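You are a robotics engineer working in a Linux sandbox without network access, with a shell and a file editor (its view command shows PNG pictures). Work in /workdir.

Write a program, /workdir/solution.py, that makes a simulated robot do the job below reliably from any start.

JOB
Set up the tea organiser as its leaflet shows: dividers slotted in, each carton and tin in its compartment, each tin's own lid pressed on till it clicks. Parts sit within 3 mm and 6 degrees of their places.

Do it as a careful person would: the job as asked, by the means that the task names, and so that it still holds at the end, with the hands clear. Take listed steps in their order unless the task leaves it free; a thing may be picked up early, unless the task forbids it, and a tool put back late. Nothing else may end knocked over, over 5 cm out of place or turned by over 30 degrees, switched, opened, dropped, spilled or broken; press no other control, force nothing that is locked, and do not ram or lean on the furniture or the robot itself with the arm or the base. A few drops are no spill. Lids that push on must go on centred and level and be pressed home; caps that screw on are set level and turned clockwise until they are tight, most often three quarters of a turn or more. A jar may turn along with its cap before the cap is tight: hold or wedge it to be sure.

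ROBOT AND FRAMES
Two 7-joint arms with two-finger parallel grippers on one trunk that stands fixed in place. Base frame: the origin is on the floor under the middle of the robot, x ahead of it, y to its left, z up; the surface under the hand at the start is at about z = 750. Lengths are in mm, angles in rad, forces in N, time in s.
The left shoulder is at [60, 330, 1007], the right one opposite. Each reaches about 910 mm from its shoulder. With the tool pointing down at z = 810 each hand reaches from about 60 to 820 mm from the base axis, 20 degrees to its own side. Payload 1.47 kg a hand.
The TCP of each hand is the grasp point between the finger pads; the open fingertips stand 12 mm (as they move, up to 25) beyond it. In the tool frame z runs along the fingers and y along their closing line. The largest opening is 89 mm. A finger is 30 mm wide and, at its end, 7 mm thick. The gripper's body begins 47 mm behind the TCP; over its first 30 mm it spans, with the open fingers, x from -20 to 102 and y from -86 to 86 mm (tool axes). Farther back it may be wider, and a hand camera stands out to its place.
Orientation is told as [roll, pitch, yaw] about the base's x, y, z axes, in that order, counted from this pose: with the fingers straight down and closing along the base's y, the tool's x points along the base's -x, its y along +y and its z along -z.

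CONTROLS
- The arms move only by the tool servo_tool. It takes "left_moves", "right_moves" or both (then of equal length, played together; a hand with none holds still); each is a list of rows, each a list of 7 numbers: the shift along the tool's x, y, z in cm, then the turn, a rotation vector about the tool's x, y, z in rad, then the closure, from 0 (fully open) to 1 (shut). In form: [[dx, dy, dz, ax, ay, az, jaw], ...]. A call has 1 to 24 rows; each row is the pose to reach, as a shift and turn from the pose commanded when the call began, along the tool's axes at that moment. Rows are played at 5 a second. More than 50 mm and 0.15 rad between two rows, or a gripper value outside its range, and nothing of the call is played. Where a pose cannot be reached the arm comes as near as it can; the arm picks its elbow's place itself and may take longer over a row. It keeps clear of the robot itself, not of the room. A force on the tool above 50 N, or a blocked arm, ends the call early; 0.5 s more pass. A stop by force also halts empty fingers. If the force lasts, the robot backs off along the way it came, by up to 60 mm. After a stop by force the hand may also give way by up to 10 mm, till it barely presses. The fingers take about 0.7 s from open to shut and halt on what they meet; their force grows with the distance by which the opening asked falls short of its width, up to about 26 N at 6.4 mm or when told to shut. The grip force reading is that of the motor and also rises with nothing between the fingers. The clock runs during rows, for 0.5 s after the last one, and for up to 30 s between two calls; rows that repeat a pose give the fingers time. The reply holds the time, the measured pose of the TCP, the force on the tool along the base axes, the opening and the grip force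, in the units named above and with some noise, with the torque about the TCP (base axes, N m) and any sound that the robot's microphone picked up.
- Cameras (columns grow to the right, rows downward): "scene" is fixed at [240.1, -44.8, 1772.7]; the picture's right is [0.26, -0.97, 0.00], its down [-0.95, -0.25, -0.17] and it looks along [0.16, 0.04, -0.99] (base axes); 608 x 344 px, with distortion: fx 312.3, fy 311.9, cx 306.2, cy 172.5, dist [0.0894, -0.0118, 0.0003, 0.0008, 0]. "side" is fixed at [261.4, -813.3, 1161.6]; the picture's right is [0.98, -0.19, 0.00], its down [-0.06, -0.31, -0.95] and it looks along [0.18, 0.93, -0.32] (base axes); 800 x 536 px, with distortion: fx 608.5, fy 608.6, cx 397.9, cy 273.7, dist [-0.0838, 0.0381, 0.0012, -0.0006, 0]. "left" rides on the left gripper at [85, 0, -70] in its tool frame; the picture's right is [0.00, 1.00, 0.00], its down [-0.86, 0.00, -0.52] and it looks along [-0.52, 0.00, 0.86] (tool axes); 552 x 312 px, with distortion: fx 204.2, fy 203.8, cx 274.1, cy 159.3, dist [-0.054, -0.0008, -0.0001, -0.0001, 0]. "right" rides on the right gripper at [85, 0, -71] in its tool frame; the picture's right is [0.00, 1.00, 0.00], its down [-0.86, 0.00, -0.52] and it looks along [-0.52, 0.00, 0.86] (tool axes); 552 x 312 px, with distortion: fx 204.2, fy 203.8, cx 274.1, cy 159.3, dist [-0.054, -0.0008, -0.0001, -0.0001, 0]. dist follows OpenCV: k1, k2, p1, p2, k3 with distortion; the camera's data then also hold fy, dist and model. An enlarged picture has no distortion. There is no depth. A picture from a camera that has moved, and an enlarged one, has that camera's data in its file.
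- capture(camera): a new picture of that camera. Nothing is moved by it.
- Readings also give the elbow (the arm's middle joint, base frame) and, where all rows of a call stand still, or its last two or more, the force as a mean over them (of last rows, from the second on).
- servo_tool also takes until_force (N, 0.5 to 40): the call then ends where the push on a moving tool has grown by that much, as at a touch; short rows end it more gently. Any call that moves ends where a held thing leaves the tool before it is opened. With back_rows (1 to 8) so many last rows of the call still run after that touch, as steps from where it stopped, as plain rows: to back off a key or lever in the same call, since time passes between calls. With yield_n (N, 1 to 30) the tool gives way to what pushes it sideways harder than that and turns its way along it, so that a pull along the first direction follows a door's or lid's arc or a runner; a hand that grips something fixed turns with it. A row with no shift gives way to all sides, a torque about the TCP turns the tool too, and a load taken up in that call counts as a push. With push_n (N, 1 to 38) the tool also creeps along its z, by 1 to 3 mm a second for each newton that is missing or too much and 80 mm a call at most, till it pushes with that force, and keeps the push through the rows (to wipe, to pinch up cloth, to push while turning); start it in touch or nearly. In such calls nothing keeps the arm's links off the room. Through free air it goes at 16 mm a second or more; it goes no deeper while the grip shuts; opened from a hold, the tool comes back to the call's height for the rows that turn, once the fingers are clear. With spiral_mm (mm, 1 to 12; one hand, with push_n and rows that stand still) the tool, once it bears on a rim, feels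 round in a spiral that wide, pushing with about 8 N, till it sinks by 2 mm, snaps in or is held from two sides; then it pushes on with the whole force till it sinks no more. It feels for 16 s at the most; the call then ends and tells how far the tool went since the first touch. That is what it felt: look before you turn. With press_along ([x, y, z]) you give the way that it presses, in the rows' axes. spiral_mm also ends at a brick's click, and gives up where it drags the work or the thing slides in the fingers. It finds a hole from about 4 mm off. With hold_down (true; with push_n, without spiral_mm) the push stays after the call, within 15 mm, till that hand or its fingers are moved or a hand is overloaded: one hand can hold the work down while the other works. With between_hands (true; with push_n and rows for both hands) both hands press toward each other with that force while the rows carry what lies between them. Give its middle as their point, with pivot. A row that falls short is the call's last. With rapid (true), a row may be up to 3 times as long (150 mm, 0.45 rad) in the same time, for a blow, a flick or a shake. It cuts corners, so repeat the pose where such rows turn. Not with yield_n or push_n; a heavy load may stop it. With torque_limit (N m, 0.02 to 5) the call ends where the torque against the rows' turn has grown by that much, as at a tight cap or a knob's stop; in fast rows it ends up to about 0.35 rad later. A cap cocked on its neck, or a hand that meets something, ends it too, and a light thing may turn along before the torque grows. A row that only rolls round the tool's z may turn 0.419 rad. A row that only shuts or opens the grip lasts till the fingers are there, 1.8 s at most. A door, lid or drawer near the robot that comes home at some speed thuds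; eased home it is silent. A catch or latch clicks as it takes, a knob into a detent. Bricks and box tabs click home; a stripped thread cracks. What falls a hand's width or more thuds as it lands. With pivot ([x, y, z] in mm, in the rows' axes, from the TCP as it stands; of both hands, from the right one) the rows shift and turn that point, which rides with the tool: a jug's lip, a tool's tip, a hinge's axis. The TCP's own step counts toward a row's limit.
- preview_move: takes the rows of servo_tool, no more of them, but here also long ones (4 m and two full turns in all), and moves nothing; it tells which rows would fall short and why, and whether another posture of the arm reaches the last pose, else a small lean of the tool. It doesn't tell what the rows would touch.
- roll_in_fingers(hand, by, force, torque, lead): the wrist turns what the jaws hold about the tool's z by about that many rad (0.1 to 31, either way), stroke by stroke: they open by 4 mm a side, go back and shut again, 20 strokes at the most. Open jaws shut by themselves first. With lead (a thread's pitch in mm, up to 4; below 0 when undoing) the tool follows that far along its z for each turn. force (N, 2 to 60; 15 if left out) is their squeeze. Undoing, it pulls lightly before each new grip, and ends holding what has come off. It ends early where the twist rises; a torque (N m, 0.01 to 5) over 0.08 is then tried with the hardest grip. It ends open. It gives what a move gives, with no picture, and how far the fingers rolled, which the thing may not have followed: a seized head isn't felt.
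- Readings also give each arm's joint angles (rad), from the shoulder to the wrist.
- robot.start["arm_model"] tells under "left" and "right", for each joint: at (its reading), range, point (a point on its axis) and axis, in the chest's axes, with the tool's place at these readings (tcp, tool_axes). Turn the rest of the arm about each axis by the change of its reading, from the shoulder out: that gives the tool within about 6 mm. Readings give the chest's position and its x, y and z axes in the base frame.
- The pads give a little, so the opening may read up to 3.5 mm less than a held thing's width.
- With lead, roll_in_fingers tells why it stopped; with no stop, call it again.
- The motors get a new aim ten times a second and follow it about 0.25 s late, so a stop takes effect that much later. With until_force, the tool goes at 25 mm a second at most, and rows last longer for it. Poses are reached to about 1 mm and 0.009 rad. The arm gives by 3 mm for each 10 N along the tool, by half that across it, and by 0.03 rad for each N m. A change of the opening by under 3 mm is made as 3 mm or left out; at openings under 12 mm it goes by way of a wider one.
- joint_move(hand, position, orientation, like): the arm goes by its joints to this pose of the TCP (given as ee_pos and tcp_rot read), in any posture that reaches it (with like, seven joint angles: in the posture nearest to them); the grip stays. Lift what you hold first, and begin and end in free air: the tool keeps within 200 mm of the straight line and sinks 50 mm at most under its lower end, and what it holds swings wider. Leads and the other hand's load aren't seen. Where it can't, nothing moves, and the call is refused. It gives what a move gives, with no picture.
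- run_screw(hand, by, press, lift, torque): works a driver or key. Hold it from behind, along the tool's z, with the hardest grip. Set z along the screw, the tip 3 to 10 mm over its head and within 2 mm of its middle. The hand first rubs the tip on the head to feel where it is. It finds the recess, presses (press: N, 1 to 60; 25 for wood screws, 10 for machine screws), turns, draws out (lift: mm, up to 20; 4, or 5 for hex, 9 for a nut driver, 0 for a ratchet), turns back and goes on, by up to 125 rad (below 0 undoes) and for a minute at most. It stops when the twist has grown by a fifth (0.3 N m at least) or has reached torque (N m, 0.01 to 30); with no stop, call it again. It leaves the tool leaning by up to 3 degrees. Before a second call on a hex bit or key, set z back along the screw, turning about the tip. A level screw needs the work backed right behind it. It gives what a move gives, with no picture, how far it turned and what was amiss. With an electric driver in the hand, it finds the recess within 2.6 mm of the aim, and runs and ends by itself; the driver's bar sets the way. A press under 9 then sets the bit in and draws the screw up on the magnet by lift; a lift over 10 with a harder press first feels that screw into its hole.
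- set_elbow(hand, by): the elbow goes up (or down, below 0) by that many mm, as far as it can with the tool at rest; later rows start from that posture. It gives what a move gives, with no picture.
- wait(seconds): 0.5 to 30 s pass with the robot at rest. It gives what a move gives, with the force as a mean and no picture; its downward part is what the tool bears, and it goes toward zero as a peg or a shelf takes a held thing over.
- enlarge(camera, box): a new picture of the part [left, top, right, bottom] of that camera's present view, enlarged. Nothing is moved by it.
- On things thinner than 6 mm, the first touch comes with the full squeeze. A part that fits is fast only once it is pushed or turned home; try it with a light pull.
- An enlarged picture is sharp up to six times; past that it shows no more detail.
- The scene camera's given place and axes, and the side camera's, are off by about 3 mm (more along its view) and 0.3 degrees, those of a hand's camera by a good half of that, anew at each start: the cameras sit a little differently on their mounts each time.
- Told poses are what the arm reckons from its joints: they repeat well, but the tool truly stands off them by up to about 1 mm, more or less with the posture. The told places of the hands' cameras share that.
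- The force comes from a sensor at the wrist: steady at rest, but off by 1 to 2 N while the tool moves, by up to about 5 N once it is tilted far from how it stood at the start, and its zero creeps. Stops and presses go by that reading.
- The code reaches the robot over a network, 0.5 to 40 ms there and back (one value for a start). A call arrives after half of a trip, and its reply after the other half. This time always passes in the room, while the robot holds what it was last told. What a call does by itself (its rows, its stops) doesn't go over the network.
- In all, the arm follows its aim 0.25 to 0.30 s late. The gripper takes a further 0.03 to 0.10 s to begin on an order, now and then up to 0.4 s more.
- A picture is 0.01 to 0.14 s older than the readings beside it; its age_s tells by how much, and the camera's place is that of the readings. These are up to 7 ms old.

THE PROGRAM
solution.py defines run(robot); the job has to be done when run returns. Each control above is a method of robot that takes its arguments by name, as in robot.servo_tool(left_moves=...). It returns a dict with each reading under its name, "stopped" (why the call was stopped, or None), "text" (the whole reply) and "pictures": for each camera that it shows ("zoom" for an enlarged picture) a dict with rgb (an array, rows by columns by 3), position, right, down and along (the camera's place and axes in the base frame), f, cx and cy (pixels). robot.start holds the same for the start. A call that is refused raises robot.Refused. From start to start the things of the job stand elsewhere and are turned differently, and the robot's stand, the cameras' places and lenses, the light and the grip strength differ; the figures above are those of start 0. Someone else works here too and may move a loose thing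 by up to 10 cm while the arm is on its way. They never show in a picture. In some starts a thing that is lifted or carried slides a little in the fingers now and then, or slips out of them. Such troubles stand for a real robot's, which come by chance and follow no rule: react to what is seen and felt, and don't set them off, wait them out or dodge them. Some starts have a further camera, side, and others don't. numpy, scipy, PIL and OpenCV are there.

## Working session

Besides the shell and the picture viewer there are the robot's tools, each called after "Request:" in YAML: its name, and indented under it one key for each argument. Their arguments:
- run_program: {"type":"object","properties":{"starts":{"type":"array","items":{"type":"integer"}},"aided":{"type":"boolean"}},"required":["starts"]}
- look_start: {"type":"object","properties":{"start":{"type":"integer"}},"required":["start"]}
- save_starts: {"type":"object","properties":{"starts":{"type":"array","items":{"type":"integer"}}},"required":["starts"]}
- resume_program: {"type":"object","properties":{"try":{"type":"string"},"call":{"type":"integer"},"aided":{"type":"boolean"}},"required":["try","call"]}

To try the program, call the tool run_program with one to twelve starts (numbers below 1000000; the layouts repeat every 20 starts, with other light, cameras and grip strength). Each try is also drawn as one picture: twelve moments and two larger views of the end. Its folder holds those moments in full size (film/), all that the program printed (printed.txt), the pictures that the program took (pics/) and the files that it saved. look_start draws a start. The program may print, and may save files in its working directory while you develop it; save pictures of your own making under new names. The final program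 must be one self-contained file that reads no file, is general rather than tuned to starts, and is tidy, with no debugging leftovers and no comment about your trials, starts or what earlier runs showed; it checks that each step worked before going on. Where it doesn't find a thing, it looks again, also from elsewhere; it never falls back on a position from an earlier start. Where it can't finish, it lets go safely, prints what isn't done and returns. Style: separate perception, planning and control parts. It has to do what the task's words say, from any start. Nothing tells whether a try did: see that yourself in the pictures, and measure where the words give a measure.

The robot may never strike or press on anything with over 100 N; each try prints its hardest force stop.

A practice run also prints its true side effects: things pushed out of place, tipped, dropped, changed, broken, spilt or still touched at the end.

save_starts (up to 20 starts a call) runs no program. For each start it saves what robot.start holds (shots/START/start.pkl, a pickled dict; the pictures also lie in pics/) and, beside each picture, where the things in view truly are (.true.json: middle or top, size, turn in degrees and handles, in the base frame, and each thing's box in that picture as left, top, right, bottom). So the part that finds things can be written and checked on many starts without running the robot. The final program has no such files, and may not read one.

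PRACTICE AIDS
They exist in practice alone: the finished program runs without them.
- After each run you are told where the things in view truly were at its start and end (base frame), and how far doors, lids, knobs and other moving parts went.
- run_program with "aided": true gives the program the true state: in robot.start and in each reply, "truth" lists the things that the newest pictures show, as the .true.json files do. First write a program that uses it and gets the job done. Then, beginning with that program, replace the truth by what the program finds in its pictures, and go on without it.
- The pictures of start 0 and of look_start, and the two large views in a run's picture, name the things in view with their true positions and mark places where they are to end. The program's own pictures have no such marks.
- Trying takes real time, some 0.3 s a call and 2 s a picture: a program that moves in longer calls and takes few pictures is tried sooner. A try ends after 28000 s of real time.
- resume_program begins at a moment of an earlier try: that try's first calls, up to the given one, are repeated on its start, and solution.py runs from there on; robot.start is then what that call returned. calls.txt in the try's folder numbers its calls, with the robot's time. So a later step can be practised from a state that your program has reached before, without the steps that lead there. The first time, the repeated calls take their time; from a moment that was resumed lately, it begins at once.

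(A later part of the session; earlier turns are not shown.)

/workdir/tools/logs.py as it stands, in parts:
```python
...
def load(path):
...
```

```bash
cd /workdir && cat tools/x_debug.py tools/x_drop.py tools/t_plan.py tools/ed.py tools/tr.sh; cat /tmp/t3.py; ls runs | tail -12
```

```text
import pickle, traceback, sys, time as _time
np.set_printoptions(precision=2,suppress=True,linewidth=200)
LOG=[];TRACE=[];CTX={'n':0}
def tr(*a): TRACE.append('%d t%.0f '%(CTX['n'],CTX.get('clock',0))+' '.join(str(x) for x in a))
def ps(p): return None if p is None else '(%.1f %.1f %.1f|%.1f t%.1f)'%(*p.p,np.degrees(p.yaw),np.degrees(np.arccos(np.clip(p.R[2,2],-1,1))))
def fmt(x):
    if isinstance(x,Pose): return ps(x)
    if isinstance(x,Part): return x.name+str(ps(x.pose))
    if isinstance(x,Fit): return 'fit%s s%.2f n%d'%(ps(x.pose),x.support,x.count)
    if isinstance(x,Plan): return 'plan %s w%.0f gap %.1f grip%s dir%s'%('RL'[x.arm.side>0],x.width,x.gap,ps(x.grip),x.grip.R[:,2])
    if isinstance(x,Hand): return x.name
    if isinstance(x,(float,np.floating)): return '%.2f'%x
    if isinstance(x,tuple): return ' '.join(fmt(y) for y in x)
    if isinstance(x,(bool,np.bool_,str,int,type(None),np.ndarray)): return str(x)
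    return ''
def spy(owner,name):
    f=owner[name] if isinstance(owner,dict) else getattr(owner,name)
    def g(*a,**k):
        try: r=f(*a,**k)
        except Setback as e: tr(name,*[fmt(x) for x in a if isinstance(x,(Part,Hand))],'SETBACK',e);raise
        tr(name,*[fmt(x) for x in a if isinstance(x,(Part,Hand))],'->',fmt(r));return r
    if isinstance(owner,dict): owner[name]=g
    else: setattr(owner,name,staticmethod(g) if isinstance(vars(owner)[name],staticmethod) else g)
class Proxy:
    def __init__(s,r): s.r=r;s.start=r.start;s.Refused=r.Refused
    def __getattr__(s,n):
        def g(**k):
            fake=n=='servo_tool' and CTX.get('drop') and CTX['drop'](k)
            try: r=getattr(s.r,n)(**k)
            except s.Refused as e: tr('SETBACK refused',n,k.get('position'),str(e)[:200]);raise
            if fake: r['stopped']='(harness) the held thing left the tool'
            CTX['n']+=1;CTX['clock']=r.get('clock',0);CTX['truth']=r.get('truth',CTX.get('truth'))
            if n in('servo_tool','joint_move'):
                h=k.get('hand') or ('left' if 'left_moves' in k else 'right');t=r['text'];i=t.lower().find('heard')
                tr('  ',n[0],h[0],len(k.get(h+'_moves',[])),{a:b for a,b in k.items() if a[-5:]!='moves' and n[0]=='s'} or '',r[h+'_ee_pos'],r[h+'_tcp_rot'],'w',r[h+'_grip_width'],'F',r[h+'_contact_force'],r[h+'_moment'],'q',np.round(r[h+'_joint angles'],1)[[0,1,2,6]],'OUT' if 'out of reach' in t else '',(r['stopped'] or '')[:110],t[i:i+90].split('\n')[0] if i>=0 else '')
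                CTX.setdefault('texts',{})[CTX['n']]=t
            return r
        return g
_View=View.__init__
def _vi(s,*a,**k):
    _View(s,*a,**k);s.call=CTX['n'];s.hand=None;s.tag='';LOG.append(s)
    if len(LOG)>12: LOG[-12]._cache={}
    if len(LOG)>45: LOG[-45].rgb=LOG[-45].rgb.astype(np.uint8);LOG[-45]._cache={}
View.__init__=_vi
_look=Hand.look
def _lk(s,*a,**k):
    v=_look(s,*a,**k);v.hand=s.name;v.tool=s.pose;v.tag=sys._getframe(1).f_code.co_name;v.truth=CTX.get('truth');v.load=s.load and (s.load.p,s.load.R);return v
Hand.look=_lk
def dump():
    out=[]
    for v in LOG:
        d=dict(v.__dict__);d.update(rgb=v.rgb.astype(np.uint8),told=(v.told.p,v.told.R),camera=(v.camera.p,v.camera.R),_cache={},blockers=[(b.normals,b.offsets) for b in v.blockers])
        if 'tool' in d:d['tool']=(v.tool.p,v.tool.R)
        out.append(d)
    pickle.dump((out,CTX.get('truth0')),open('log.pkl','wb'));pickle.dump(CTX.get('texts'),open('texts.pkl','wb'));pickle.dump(CTX.get('cases'),open('cases.pkl','wb'))
    open('trace.txt','w').write('\n'.join(TRACE)+'\n')
for n in ('sight','find','find_front'): spy(Scene,n)
for n in [k for k in vars(Job) if k[0]!='_' and k not in('hand_for','hand_of','other','hand_near','overview','seat_pose','sighted_seat_pose','next_move','measure_load','finish','work')]: spy(Job,n)
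for n in ('locate_held','calibrate','read_label','plan_move','plan_rescue','plan_set_down','plan_handover'): spy(globals(),n)
_steer=Hand.steer
def _st(hand,misfit,*a):
    def m():
        e=misfit();tr('   misfit',e*[1,1,1,1e3,1e3,1e3]);return e
    return _steer(hand,m,*a)
Hand.steer=_st
_nm=Job.next_move
def nm(s,part):
    try: return _nm(s,part)
    except Setback as e: tr('MOVE FAILED',part.name,e);raise
Job.next_move=nm
_rf=Scene.refind
def rf(s,part,views,area):
    pk=lambda p:p and (p.p,p.R)
    case=dict(calls=[v.call for v in views],part=part.name,area=area,poses={q.name:pk(q.pose) for q in s.parts},holders={q.name:q.holder and q.holder.name for q in s.parts},table=(s.table.normals,s.table.offsets),clutter=s.clutter,truth=CTX.get('truth'))
    t0=_time.process_time();r=_rf(s,part,views,area);c=part.pose@part.shape.middle;t=truth_of(part,c)
    tr('REFIND',fmt(part),r,'in',part.holder and part.holder.name,'%.0fs'%(_time.process_time()-t0),*(['err',(c-t['centre']).round(1),'true',t['centre'],t.get('yaw'),t.get('tilt')] if t else []))
    case['found']=pk(part.pose) if r else None;CTX.setdefault('cases',[]).append(case);return r
Scene.refind=rf
def truth_of(part,near):
    words=part.name.split();ts=[t for t in CTX.get('truth') or [] if (part.kind=='divider' and ' '.join(words[-2:]) in t['name']) or (part.kind!='divider' and words[0] in t['name'] and t['name'].endswith(words[-1]))]
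    return min(ts,key=lambda t:np.linalg.norm(t['centre']-near)) if ts else None
_ml=Job.measure_load
def ml(hand):
    part=hand.part;before=hand.load;r=_ml(hand);c=hand.pose@hand.load@part.shape.middle;t=truth_of(part,c)
    tr('   LOAD',part.name,'change',(before.twist_to(hand.load)*[1,1,1,57,57,57]).round(1),*(['err',(c-t['centre']).round(1),'tilt',t['tilt'],round(np.degrees((hand.pose@hand.load).tilt),1)] if t else []));return r
Job.measure_load=staticmethod(ml)
_run=run
def run(robot):
    CTX['truth0']=robot.start.get('truth');t=_time.time()
    try: _run(Proxy(robot))
    except Exception: print(traceback.format_exc()[-400:])
    finally: dump();print(*[x[:130] for x in TRACE if 'FAILED' in x][:8],sep='\n');print('calls',CTX['n'],'setbacks',sum('FAILED' in x for x in TRACE),'real %.0f'%(_time.time()-t))
# practice harness: opens the fingers during the first carry of a part
DROP_KINDS={'divider':1,'carton':1,'tin':1,'lid':1};DROPPED=set()
_carry=Hand.carry
def _cr(s,goal,scene):
    rng=CTX.setdefault('rng',np.random.default_rng(int(abs(s.robot.start['left_ee_pos'][0])*1000+abs(s.robot.start['pictures']['scene']['position'][0])*77)))
    part=s.part
    if part.name not in DROPPED:
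        DROPPED.add(part.name)
        if rng.random()<DROP_KINDS[part.kind]:
            at=int(rng.integers(5,20))
            def drop(k):
                key=s.name+'_moves';rows=k[key];i=min(at,len(rows)-3)
                c=float(np.clip(1-(s.width+14)/89,0,1))
                k[key]=rows[:i]+[r[:6]+[c] for r in rows[i:i+3]]
                CTX['drop']=None;tr('DROP',part.name,'row',i);return True
            CTX['drop']=drop
    return _carry(s,goal,scene)
Hand.carry=_cr
import sys,time;sys.path.insert(0,'/workdir/tools')
from logs import *
from d_planning import *
from t_survey import tname
import data
arms=[Arm(-1),Arm(1)]
def scene(i):
    T=data.truth(i);S=Scene()
    sh=sorted([t for t in T if t['name']=='short divider'],key=lambda t:-t['centre'][0])
    for p in S.parts:
        if p.kind=='stand': p.pose=tpose(sh[0]).at_height(750)
        elif 'short' in p.name: p.pose=tpose(sh[p.name[0]=='r'])
        else: p.pose=tpose(th(T,tname(p)))
    S.clutter=np.vstack([np.array([*t['centre'][:2],0])+circle(t['size'][0]/2,z,48) for t in T if 'cup' in t['name'] for z in np.arange(t['foot_top_z'][1],750,-13)]+[grid([S.organiser.pose.p[0]+225],np.arange(-150,250,5.),[834]).reshape(-1,3)])
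    S.table=Solid.box((215,-330,0),(760,380,2000));return S
if __name__=='__main__':
  for i in range(20):
    S=scene(i);t0=time.time();out=[]
    for p in S.parts[2:]:
        pl=plan_move(S,p,arms)
        if pl is None: out.append(p.name+' NONE');p.pose=p.home.pose@p.place;continue
        a,b=p.pose@pl.grip,p.home.pose@pl.seat@pl.grip
        r=[clearance(a,pl.width+4.6,S.obstacles(p)),clearance(b,pl.width+4.6,S.obstacles(p,p.home))]
        p.pose=None
        R=pl.arm.route(a,b,carrying_height(S,np.vstack([hand_points(pl.width),pl.grip.inverse()@p.shape.points])))
        h=[(q@pl.grip.inverse()).p[2]-750 for q in R]
        out.append('%s%d/%d%s h%d-%d'%('RL'[pl.arm.side>0],*np.floor(r),'' if pl.grip.tilt<0.01 else '(%.2f)'%pl.grip.tilt,h[0],max(h)))
        p.pose=p.home.pose@pl.seat
    print(i,' '.join(out),round(time.time()-t0,1))
def sub(path,old,new,cnt=1):
    path='/workdir/'+path;s=open(path).read();assert s.count(old)>=1,(path,old);open(path,'w').write(s.replace(old,new,cnt))
def between(path,a,b,new):
    path='/workdir/'+path;s=open(path).read();i=s.index(a);j=s.index(b,i) if b else len(s);open(path,'w').write(s[:i]+new+s[j:])
A,B,C,D,E,F=['src/'+n+'.py' for n in('a_geometry','b_models','c_perception','d_planning','e_control','f_job')];X='tools/x_debug.py'
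#!/bin/bash
# tr.sh run from to [width]
awk -v a=$2 -v b=$3 '$1>=a && $1<=b' runs/$1/trace.txt | sed -e 's/np\.[a-z0-9]*//g; s/  */ /g; s/\[ /[/g; s/ q \[[^]]*\]//' | cut -c1-${4:-170}
import sys;sys.path.insert(0,'/workdir/tools')
from t_plan import *
rng=np.random.default_rng(0)
for name,rot in (('long divider',(np.pi/2,0,0)),('left short divider',(np.pi/2,0,0)),('sweetener carton',(np.pi/2,0,0)),('stirrer carton',(np.pi/2,0,0)),('sugar carton',(np.pi,0,0)),('red tin',(np.pi/2,0,0)),('red lid',(np.pi,0,0)),('red lid',(.3,0,0))):
  for i in (0,3,7):
    S=scene(i);p=[q for q in S.parts if q.name==name][0];xy=p.pose.p.copy()
    if p.kind=='divider':
        p.pose=None;xy=(plan_set_down(S,p.shape,Plan(arms[0],grip_on(p,0,0),5,5),tool_pose(*xy,0))@grip_on(p,0,0).inverse());yaw=xy.yaw;xy=xy.p
    else: yaw=rng.uniform(0,6.28)
    R=turn(UP*yaw)@turn(rot);q=Pose(xy-R@p.shape.middle,R);p.pose=q.shifted(UP*(750-(q@p.shape.edges[:,:3])[:,2].min()))
    t0=time.time();pl=plan_rescue(S,p,arms,[]);t1=time.time()
    if pl is None: print(name,i,'NONE');continue
    tool=p.pose@pl.grip;s='%s %d: w%.0f gap%.1f tilt %.0f tip %s dir %s'%(name,i,pl.width,pl.gap,np.degrees(tool.tilt),(pl.grip@(0,0,fingertip(pl.width))).round(0),pl.grip.R[:,2].round(1))
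    p.pose=None
    if not stands_up(pl.grip):
        g=pl;pl,offers=plan_handover(p.shape,pl,arms[pl.arm.side<0])
        s+=' | HO tip %s room %.0f A%s B%s'%((pl.grip@(0,0,fingertip(pl.width))).round(0),clearance(pl.grip,pl.opening,g.grip@hand_points(g.width+10)),*[np.r_[(offers[0]@x.grip).R[:,2],(offers[0]@x.grip).R[2,0]].round(1) for x in(g,pl)])
    t2=time.time();d=plan_set_down(S,p.shape,pl,tool)
    print(s,'| down',d and (d.p-tool.p).round(0),'t %.1f %.1f %.1f'%(t1-t0,t2-t1,time.time()-t2))
022_start17
022_start18
022_start19
022_start8
022_start9
023_start12
023_start18
023_start9
024_start0
024_start1
024_start2
024_start4
```

```bash
cd /workdir && cat tools/logs.py | head -30; for r in 024_start0 024_start1 024_start2 024_start4; do echo == $r; grep -E "REFIND.*carton|plan_rescue.*carton|hand_over|crack|set_down" runs/$r/trace.txt | sed -e 's/np\.[a-z0-9]*//g; s/  */ /g' | cut -c1-210 | grep -v "divider" | awk 'NR>0' | tail -n +7 | head -14; done
```

```text
import sys,pickle,numpy as np,cv2
sys.path.insert(0,'/workdir/src')
from c_perception import *
np.set_printoptions(precision=3,suppress=True,linewidth=200)
def load(path):
    L,T=pickle.load(open(path,'rb'));V=[]
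    for d in L:
        v=View.__new__(View);v.__dict__.update(d);v._cache={}
        v.told=Pose(*d['told']);v.camera=Pose(*d['camera']) if 'camera' in d else v.told;v.rgb=d['rgb'].astype(np.float32)
        v.blockers=[Solid(*b) for b in d['blockers']]
        if 'tool' in d:v.tool=Pose(*d['tool'])
        V.append(v)
    return V,T
def tpose(t): return Pose.level(*t['centre'][:2],t['foot_top_z'][0],np.radians(t['yaw']))
def th(T,n): return [t for t in T if t['name']==n][0]
def img(v,sc=1):
    im=np.ascontiguousarray(v.rgb.astype(np.uint8)[...,::-1])
    return cv2.resize(im,None,fx=sc,fy=sc,interpolation=cv2.INTER_CUBIC) if sc!=1 else im
def dots(im,px,sc=1,col=(0,255,255),r=1):
    for p in px.reshape(-1,2):
        if np.all(np.abs(p)<1e4): cv2.circle(im,tuple(np.round(((p+0.5)*sc-0.5)*16).astype(int)),int(r*16),col,-1,cv2.LINE_AA,4)
def mont(ims,cols,out='/tmp/v/m.png'):
    H=max(i.shape[0] for i in ims);W=max(i.shape[1] for i in ims);rows=(len(ims)+cols-1)//cols
    M=np.zeros((rows*H,cols*W,3),np.uint8)
    for k,i in enumerate(ims):
        r,c=divmod(k,cols);M[r*H:r*H+i.shape[0],c*W:c*W+i.shape[1]]=i
    cv2.imwrite(out,M)
== 024_start0
295 t543 plan_set_down -> (346.9 150.2 796.5|-60.0 t150.0)
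300 t556 set_down right -> None
308 t0 REFIND sweetener carton(358.9 123.7 750.0|23.0 t0.0) True in None 5s err [-0.1 -0.3 0. ] true [359.0, 124.0, 784.0] 113.0 0
345 t0 REFIND sugar carton(512.0 62.6 787.3|83.3 t59.3) True in None 6s err [-0.4 -1. -0.3] true [508.0, 26.0, 810.0] -7.0 59
345 t0 plan_rescue sugar carton(512.0 62.6 787.3|83.3 t59.3) -> plan L w52 gap 5.0 grip(26.3 0.0 42.1|-0.0 t135.0) dir[-0.71 0. -0.71]
350 t650 plan_set_down -> (483.2 161.2 792.1|150.0 t135.0)
355 t662 set_down left -> None
362 t0 REFIND sugar carton(519.6 139.1 776.0|154.6 t90.0) True in None 7s err [-0.2 -0.3 0. ] true [557.0, 116.0, 776.0] 58.0 90
362 t0 plan_rescue sugar carton(519.6 139.1 776.0|154.6 t90.0) -> plan R w52 gap 5.0 grip(0.0 16.8 4.0|-90.0 t90.0) dir[ 0. -1. 0.]
380 t726 hand_over right -> None
380 t726 plan_set_down -> (350.0 100.0 828.8|90.0 t180.0)
385 t738 set_down left -> None
392 t0 REFIND sugar carton(350.3 99.4 750.0|90.3 t0.0) True in None 6s err [-0.7 -0.6 0. ] true [351.0, 100.0, 794.0] -180.0 0
431 t0 REFIND stirrer carton(620.5 161.0 776.0|15.5 t90.0) True in None 7s err [-0. -0.4 0. ] true [662.0, 199.0, 776.0] -138.0 90
== 024_start1
300 t0 REFIND sugar carton(563.4 72.5 799.2|160.9 t59.6) True in None 7s err [-0.8 -0.3 0.5] true [590.0, 45.0, 821.0] 70.0 60
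300 t0 plan_rescue sugar carton(563.4 72.5 799.2|160.9 t59.6) -> plan R w52 gap 5.0 grip(34.8 0.0 64.3|-0.0 t150.0) dir[-0.5 0. -0.87]
307 t586 plan_set_down -> (403.9 165.4 814.3|150.0 t150.0)
312 t600 set_down right -> None
320 t0 REFIND sugar carton(435.3 146.9 750.0|149.6 t0.0) True in None 6s err [ 0.3 -1.1 0. ] true [435.0, 148.0, 794.0] 60.0 0
356 t0 REFIND stirrer carton(705.9 227.2 776.0|-111.3 t90.0) True in None 10s err [ 0.3 -0.1 0. ] true [711.0, 283.0, 776.0] 144.0 90
356 t0 plan_rescue stirrer carton(705.9 227.2 776.0|-111.3 t90.0) -> plan L w52 gap 2.6 grip(0.0 -35.0 24.0|-90.0 t105.0) dir[ 0. 0.97 -0.26]
371 t716 s r 2 [450.2, -29.0, 1066.9] [0.0, -0.655, 1.569] w 46.4 F [0.6, -0.5, 0.5] [0.0, 0.07, 0.1] q [-1.4 0.6 2. 2.2] heard: crack
375 t723 hand_over left SETBACK the fingers did not close on it
387 t744 hand_over left SETBACK the fingers did not close on it
399 t764 hand_over left SETBACK the fingers did not close on it
411 t784 hand_over left SETBACK the fingers did not close on it
422 t803 hand_over left SETBACK the fingers did not close on it
433 t822 hand_over left SETBACK the fingers did not close on it
== 024_start2
270 t496 plan_set_down -> (516.6 188.0 779.1|150.0 t180.0)
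276 t515 set_down left -> None
341 t0 REFIND sweetener carton(466.5 135.5 776.0|-11.0 t90.0) True in None 4s err [-0.9 -0.5 0. ] true [435.0, 146.0, 776.0] -107.0 90
341 t0 plan_rescue sweetener carton(466.5 135.5 776.0|-11.0 t90.0) -> plan R w52 gap 5.0 grip(0.0 26.3 32.1|90.0 t135.0) dir[ 0. -0.71 -0.71]
347 t639 plan_set_down -> (386.0 121.7 782.1|-90.0 t135.0)
353 t655 set_down right -> None
361 t0 REFIND sweetener carton(386.5 148.2 750.0|-179.9 t0.0) True in None 4s err [-0.5 0.2 0. ] true [387.0, 148.0, 784.0] -180.0 0
403 t0 REFIND sugar carton(651.7 144.2 776.0|-8.2 t90.0) True in None 7s err [-0.5 -0.3 0. ] true [695.0, 134.0, 776.0] -104.0 90
403 t0 plan_rescue sugar carton(651.7 144.2 776.0|-8.2 t90.0) -> plan L w52 gap 4.3 grip(0.0 25.8 44.0|90.0 t90.0) dir[ 0. -1. 0.]
420 t785 hand_over left -> None
420 t785 plan_set_down -> (398.0 148.0 837.8|90.0 t180.0)
425 t798 set_down right -> None
433 t0 REFIND sugar carton(397.5 147.3 750.0|0.4 t0.0) True in None 8s err [-0.5 -0.7 0. ] true [398.0, 148.0, 794.0] -180.0 0
470 t0 REFIND stirrer carton(625.3 182.3 776.0|-130.0 t90.0) True in None 7s err [-0.6 -0. 0. ] true [661.0, 226.0, 776.0] 131.0 90
== 024_start4
270 t501 hand_over right SETBACK the fingers met something on their way
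280 t518 hand_over right SETBACK the fingers met something on their way
289 t534 hand_over right SETBACK the fingers met something on their way
299 t551 hand_over right SETBACK the fingers met something on their way
308 t568 hand_over right SETBACK the fingers met something on their way
318 t586 hand_over right SETBACK the fingers met something on their way
329 t604 hand_over right SETBACK the fingers met something on their way
338 t620 hand_over right SETBACK the fingers met something on their way
348 t638 hand_over right SETBACK the fingers met something on their way
359 t656 hand_over right SETBACK the fingers met something on their way
370 t674 hand_over right SETBACK the fingers met something on their way
380 t692 hand_over right SETBACK the fingers met something on their way
390 t710 hand_over right SETBACK the fingers met something on their way
400 t727 hand_over right SETBACK the fingers met something on their way
```

```bash
cd /workdir && tools/tr.sh 024_start0 345 356 200; tools/tr.sh 024_start0 362 380 150 | grep -v "misfit"; tools/tr.sh 024_start4 240 271 170 | grep -E "REFIND|plan_|SETBACK|FAILED|w 5|w 6" | head -20
```

```text
345 t0 look_around left -> 
345 t0 sight organiser(471.5 -25.8 750.0|-97.3 t0.0) -> True
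345 t0 REFIND sugar carton(512.0 62.6 787.3|83.3 t59.3) True in None 6s err [-0.4 -1. -0.3] true [508.0, 26.0, 810.0] -7.0 59
345 t0 look_for sugar carton(512.0 62.6 787.3|83.3 t59.3) -> None
345 t0 plan_rescue sugar carton(512.0 62.6 787.3|83.3 t59.3) -> plan L w52 gap 5.0 grip(26.3 0.0 42.1|-0.0 t135.0) dir[-0.71 0. -0.71]
346 t641 j l 0 [507.5, 28.5, 949.0] [-0.002, -0.251, 1.454] w 88.8 F [0.7, 0.4, -1.0] [-0.02, 0.13, 0.01] 
347 t642 s l 2 [508.5, 28.9, 948.7] [-0.002, -0.251, 1.454] w 62.0 F [0.7, 0.2, -1.2] [0.01, 0.11, 0.0] 
348 t645 s l 2 {'until_force': 4.0} [508.1, 29.0, 874.6] [-0.002, -0.251, 1.454] w 62.0 F [1.1, 0.1, -0.8] [0.01, 0.17, 0.01] 
348 t645 misfit [-0.03 0.09 0. -2.41 0.69 1.07]
349 t648 s l 2 {'until_force': 4.0} [508.6, 40.3, 831.1] [-0.002, -0.251, 1.454] w 62.0 F [0.9, 0.4, -0.9] [-0.04, 0.14, 0.01] 
350 t650 s l 2 [508.8, 40.3, 831.6] [-0.002, -0.251, 1.452] w 51.2 F [0.9, 0.2, -0.9] [-0.01, 0.13, -0.01] 
350 t650 take left sugar cartonNone -> None
350 t650 rescue sugar cartonNone -> None
350 t650 plan_set_down -> (483.2 161.2 792.1|150.0 t135.0)
351 t656 s l 24 [482.7, 161.1, 855.7] [0.005, 0.786, 2.621] w 51.2 F [1.1, 1.8, -1.7] [-0.19, 0.05, -0.24] 
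352 t656 s l 1 [482.9, 161.4, 856.0] [0.004, 0.786, 2.62] w 51.2 F [1.3, 1.7, -1.5] [-0.15, 0.09, -0.23] 
353 t659 s l 4 {'until_force': 4.0} [484.0, 161.0, 817.9] [0.003, 0.787, 2.62] w 51.2 F [2.1, 1.9, -0.8] [-0.16, 0.16, -0.29] stopped in row 4 (left hand): the force on the tool changed by as much as 
354 t660 s l 2 [483.6, 160.8, 817.9] [0.003, 0.787, 2.62] w 56.4 F [1.2, 1.6, -0.8] [-0.17, 0.01, -0.23] 
355 t662 s l 5 [482.8, 160.9, 949.6] [0.002, 0.787, 2.62] w 56.4 F [1.0, 1.3, -0.7] [-0.13, 0.0, -0.18] 
355 t662 let_go left -> None
355 t662 set_down left -> None
356 t663 s l 2 [482.8, 160.9, 949.7] [0.002, 0.787, 2.62] w 88.4 F [1.0, 1.4, -0.6] [-0.14, 0.0, -0.19] 
362 t0 look_around left -> 
362 t0 sight organiser(471.5 -25.8 750.0|-97.2 t0.0) -> True
362 t0 REFIND sugar carton(519.6 139.1 776.0|154.6 t90.0) True in None 7s err [-0.2 -0.3 0. ] true [557.0, 116.0, 776.0] 58.0 90
362 t0 look_for sugar carton(519.6 139.1 776.0|154.6 t90.0) -> None
362 t0 plan_rescue sugar carton(519.6 139.1 776.0|154.6 t90.0) -> plan R w52 gap 5.0 grip(0.0 16.8 4.0|-90.0 t90.0) dir[0. -1. 0.]
363 t683 j l 0 [339.7, 469.5, 1059.8] [0.001, 0.002, -0.581] w 88.4 F [0.9, 0.7, -1.1] [-0.08, 0.14, -0.02] 
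364 t686 j r 0 [523.2, 136.3, 948.9] [0.0, 0.0, -0.564] w 56.8 F [0.1, 0.2, 0.2] [-0.04, 0.03, 0.0] 
365 t688 s r 2 [522.8, 137.1, 948.9] [0.0, 0.0, -0.564] w 62.0 F [0.1, 0.3, 0.2] [-0.05, 0.03, 0.0] 
366 t693 s r 3 {'until_force': 4.0} [522.8, 136.9, 837.5] [-0.002, 0.002, -0.564] w 62.0 F [0.2, 0.2, 0.3] [-0.04, 0.05, 0.01] 
367 t695 s r 2 {'until_force': 4.0} [522.5, 137.1, 793.3] [-0.002, 0.002, -0.564] w 62.0 F [0.1, 0.1, 0.4] [-0.04, 0.03, 0.01] 
368 t697 s r 2 [522.6, 137.2, 793.8] [-0.002, 0.002, -0.564] w 51.2 F [-0.1, 0.1, 2.9] [-0.07, 0.03, 0.01] 
368 t697 take right sugar cartonNone -> None
368 t697 rescue sugar cartonNone -> None
368 t697 plan_handover -> plan L w52 gap 10.0 grip(0.0 0.0 78.8|-90.0 t180.0) dir[0. -0. -1.] 
369 t700 s r 13 [523.2, 137.2, 965.9] [-0.002, 0.002, -0.564] w 51.2 F [0.1, 0.2, -0.4] [-0.03, 0.06, 0.01] 
370 t701 s l 2 [340.0, 470.0, 1059.6] [0.001, 0.004, -0.581] w 71.6 F [1.1, 1.0, -0.9] [-0.15, 0.17, -0.02] 
371 t707 j r 0 [450.1, -103.8, 1077.2] [0.003, -0.785, 1.574] w 51.2 F [0.4, 0.4, -0.2] [-0.19, 0.06, 0.07] 
372 t711 j l 0 [450.2, 88.4, 1118.1] [0.0, 0.785, 1.574] w 71.6 F [1.1, 1.9, -0.6] [-0.21, 0.1, -0.13] 
373 t713 s r 7 [450.1, -40.4, 1013.2] [0.004, -0.785, 1.565] w 51.2 F [0.3, 0.2, -0.3] [-0.15, 0.05, 0.05] 
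374 t714 s l 3 [449.9, 52.8, 1082.6] [0.0, 0.784, 1.573] w 71.6 F [0.9, 1.8, -0.6] [-0.22, 0.07, -0.11] 
375 t716 s l 1 {'until_force': 4.0} [449.9, 24.8, 1055.1] [0.0, 0.784, 1.574] w 71.6 F [0.9, 1.8, -0.5] [-0.22, 0.07, -0.1] 
376 t718 s l 2 [449.7, 25.0, 1055.4] [0.003, 0.784, 1.573] w 49.6 F [-2.0, 2.5, 0.0] [-0.25, 0.04, -0.1] 
377 t719 s r 2 [449.7, -40.0, 1013.3] [-0.005, -0.787, 1.576] w 62.0 F [0.4, 0.3, 0.8] [-0.13, 0.06, 0.07] 
378 t720 s r 4 [450.1, -103.9, 1076.8] [0.0, -0.785, 1.569] w 62.0 F [0.1, 0.4, 0.5] [-0.12, 0.03, 0.03] 
379 t724 j r 0 [339.8, -469.7, 1060.2] [-0.001, 0.0, 0.583] w 62.0 F [0.2, 0.3, 0.2] [-0.05, 0.04, 0.01] 
380 t726 j l 0 [450.2, 0.3, 1029.5] [0.002, 0.0, 1.532] w 50.0 F [1.1, 0.3, -0.6] [-0.05, 0.16, -0.02] 
380 t726 hand_over right -> None
380 t726 plan_set_down -> (350.0 100.0 828.8|90.0 t180.0)
241 t448 j r 0 [450.0, -76.4, 1106.3] [0.785, -0.004, 0.0] w 66.4 F [0.4, -0.2, 0.0] [-0.01, 0.07, 0.04] 
243 t453 s r 7 [450.0, -12.3, 1042.2] [0.785, -0.004, 0.0] w 66.4 F [0.5, -0.5, -0.2] [0.04, 0.06, 0.04] 
246 t458 s l 2 [448.6, 34.1, 1033.8] [-0.24, -0.754, -1.208] w 55.5 F [5.1, 2.9, -0.4] [0.24, 0.07, -0.03] 
250 t465 hand_over right SETBACK the fingers did not close on it
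250 t465 MOVE FAILED sweetener carton the fingers did not close on it
250 t465 plan_handover -> plan L w52 gap 10.0 grip(-20.0 0.0 58.8|-0.0 t180.0) dir[0. 0. -1.] 
252 t468 j r 0 [449.5, -76.0, 1106.0] [0.785, -0.004, 0.0] w 66.4 F [0.5, -0.4, -0.2] [0.02, 0.07, 0.05] 
254 t473 s r 7 [450.0, -12.3, 1041.8] [0.785, -0.004, 0.0] w 66.4 F [0.5, -0.4, -0.1] [0.01, 0.08, 0.04] 
257 t478 s l 2 [448.6, 34.1, 1034.1] [-0.237, -0.755, -1.211] w 55.5 F [5.2, 3.1, -0.2] [0.12, 0.01, 0.02] 
261 t484 hand_over right SETBACK the fingers did not close on it
261 t484 MOVE FAILED sweetener carton the fingers did not close on it
261 t484 plan_handover -> plan L w52 gap 10.0 grip(-20.0 0.0 58.8|-0.0 t180.0) dir[0. 0. -1.] 
263 t486 j r 0 [449.6, -75.6, 1105.5] [0.791, -0.007, 0.0] w 67.7 F [0.5, -0.6, -0.2] [0.04, 0.07, 0.04] 
265 t493 s r 7 [450.2, -12.4, 1041.8] [0.789, -0.007, -0.002] w 67.7 F [0.6, -0.5, 0.0] [0.01, 0.09, 0.05] 
270 t501 hand_over right SETBACK the fingers met something on their way
270 t501 MOVE FAILED sweetener carton the fingers met something on their way
270 t501 plan_handover -> plan L w52 gap 10.0 grip(-20.0 0.0 58.8|-0.0 t180.0) dir[0. 0. -1.] 
```

```bash
cd /workdir && ls runs/024_start0 runs/024_start0/film; python3 - <<'E'
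import pickle
T=pickle.load(open('runs/024_start0/log.pkl','rb'))[1]
for t in T: print({k:v for k,v in t.items() if k in('name','centre','size','mass')})
E
```

```text
runs/024_start0:
calls.txt
cases.pkl
film
film.png
log.pkl
pics
printed.txt
solution.py
texts.pkl
trace.txt

runs/024_start0/film:
00_0s.png
01_46s.png
02_92s.png
03_145s.png
04_210s.png
05_303s.png
06_390s.png
07_550s.png
08_758s.png
09_938s.png
10_1097s.png
11_1266s.png
{'name': 'tea organiser', 'centre': [472.0, -23.0, 771.0], 'size': [206.0, 141.0, 42.0]}
{'name': 'long divider', 'centre': [348.0, -39.0, 772.0], 'size': [196.0, 5.0, 36.0]}
{'name': 'short divider', 'centre': [278.0, -40.0, 772.0], 'size': [131.0, 5.0, 36.0]}
{'name': 'short divider', 'centre': [313.0, -39.0, 772.0], 'size': [131.0, 5.0, 36.0]}
{'name': 'red tea tin', 'centre': [396.0, -194.0, 783.0], 'size': [52.0, 52.0, 66.0]}
{'name': 'green tea tin', 'centre': [315.0, -190.0, 783.0], 'size': [52.0, 52.0, 66.0]}
{'name': 'blue tea tin', 'centre': [541.0, -197.0, 783.0], 'size': [52.0, 52.0, 66.0]}
{'name': 'sugar carton', 'centre': [502.0, 164.0, 794.0], 'size': [52.0, 52.0, 88.0]}
{'name': 'stirrer carton', 'centre': [625.0, 188.0, 806.0], 'size': [52.0, 52.0, 112.0]}
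{'name': 'sweetener carton', 'centre': [382.0, 199.0, 784.0], 'size': [52.0, 52.0, 68.0]}
{'name': 'red tin lid', 'centre': [647.0, 96.0, 755.0], 'size': [55.0, 55.0, 10.0]}
{'name': 'green tin lid', 'centre': [636.0, -85.0, 755.0], 'size': [55.0, 55.0, 10.0]}
{'name': 'blue tin lid', 'centre': [650.0, -4.0, 755.0], 'size': [55.0, 55.0, 10.0]}
{'name': 'large paper cup', 'centre': [343.0, 340.0, 796.0], 'size': [80.0, 80.0, 92.0]}
{'name': 'medium paper cup', 'centre': [503.0, 315.0, 789.0], 'size': [72.0, 72.0, 78.0]}
{'name': 'small paper cup', 'centre': [610.0, 290.0, 780.0], 'size': [63.0, 63.0, 60.0]}
```

```bash
cd /workdir && sed -n 349,357p runs/024_start0/calls.txt | cut -c1-150; cat > solution.py <<'E'
def run(robot):
    r=robot.capture(camera='scene');print(r['left_ee_pos'],[ (t['centre'],t['yaw'],t['tilt']) for t in r['truth'] if 'sugar' in t['name']])
    r=robot.capture(camera='left');print([ (t['centre'],t['yaw'],t['tilt']) for t in r['truth'] if 'sugar' in t['name']])
E
```

```text
349 647.8 s servo_tool
350 649.5 s servo_tool
351 655.6 s servo_tool
352 656.4 s servo_tool
353 659.0 s servo_tool
354 660.1 s servo_tool
355 661.7 s servo_tool
356 663.1 s servo_tool
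357 666.0 s joint_move
```

Request:
resume_program:
  try: "024_start0"
  call: 352
  aided: true

```text
start 0: the program crashed; ended at 656 s after 1 calls; force stops 0; side effects: tea sugar is still touched; picture: runs/025_start0/film.png
truly, at the start (base frame, mm): tea organiser middle [472.0, -23.0, 771.0], turned -98.0 degrees; long divider middle [348.0, -39.0, 772.0], turned -89.0 degrees; short divider middle [278.0, -40.0, 772.0], turned -89.0 degrees; short divider middle [313.0, -39.0, 772.0], turned -89.0 degrees; red tea tin middle [396.0, -194.0, 783.0], turned -86.0 degrees; green tea tin middle [315.0, -190.0, 783.0], turned -168.0 degrees; blue tea tin middle [541.0, -197.0, 783.0], turned -113.0 degrees; sugar carton middle [502.0, 164.0, 794.0], turned -9.0 degrees; stirrer carton middle [625.0, 188.0, 806.0], turned 51.0 degrees; sweetener carton middle [382.0, 199.0, 784.0], turned 140.0 degrees; red tin lid middle [647.0, 96.0, 755.0], turned 58.0 degrees; green tin lid middle [636.0, -85.0, 755.0], turned -6.0 degrees; blue tin lid middle [650.0, -4.0, 755.0], turned 99.0 degrees; large paper cup middle [343.0, 340.0, 796.0], turned -43.0 degrees; medium paper cup middle [503.0, 315.0, 789.0], turned -70.0 degrees; small paper cup middle [610.0, 290.0, 780.0], turned 98.0 degrees
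truly, at the end (base frame, mm): tea organiser middle [472.0, -25.0, 771.0], turned -97.0 degrees; long divider middle [473.0, -25.0, 774.0], turned -97.0 degrees; short divider middle [468.0, -57.0, 774.0], turned 173.0 degrees; short divider middle [476.0, 7.0, 774.0], turned -7.0 degrees; red tea tin middle [396.0, -194.0, 783.0], turned -86.0 degrees; green tea tin middle [315.0, -190.0, 783.0], turned -168.0 degrees; blue tea tin middle [541.0, -197.0, 783.0], turned -113.0 degrees; sugar carton middle [524.0, 138.0, 840.0], turned 59.0 degrees; stirrer carton middle [625.0, 188.0, 806.0], turned 51.0 degrees; sweetener carton middle [497.0, -95.0, 790.0], turned 83.0 degrees; red tin lid middle [647.0, 96.0, 755.0], turned 58.0 degrees; green tin lid middle [636.0, -85.0, 755.0], turned -6.0 degrees; blue tin lid middle [650.0, -4.0, 755.0], turned 99.0 degrees; medium paper cup middle [503.0, 315.0, 789.0], turned -70.0 degrees; small paper cup middle [610.0, 290.0, 780.0], turned 98.0 degrees; large paper cup middle [343.0, 340.0, 796.0], turned -43.0 degrees
truly, parts that move: pizza box right front ear turns from 90 (shut) to 0 (open) degrees: -0 at the start, -0 to -0 on the way, -0 at the end
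Traceback (most recent call last):
  File "solution.py", line 2, in run
    r=robot.capture(camera='scene');print(r['left_ee_pos'],[ (t['centre'],t['yaw'],t['tilt']) for t in r['truth'] if 'sugar' in t['name']])
                                          ~^^^^^^^^^^^^^^^
KeyError: 'left_ee_pos'
```

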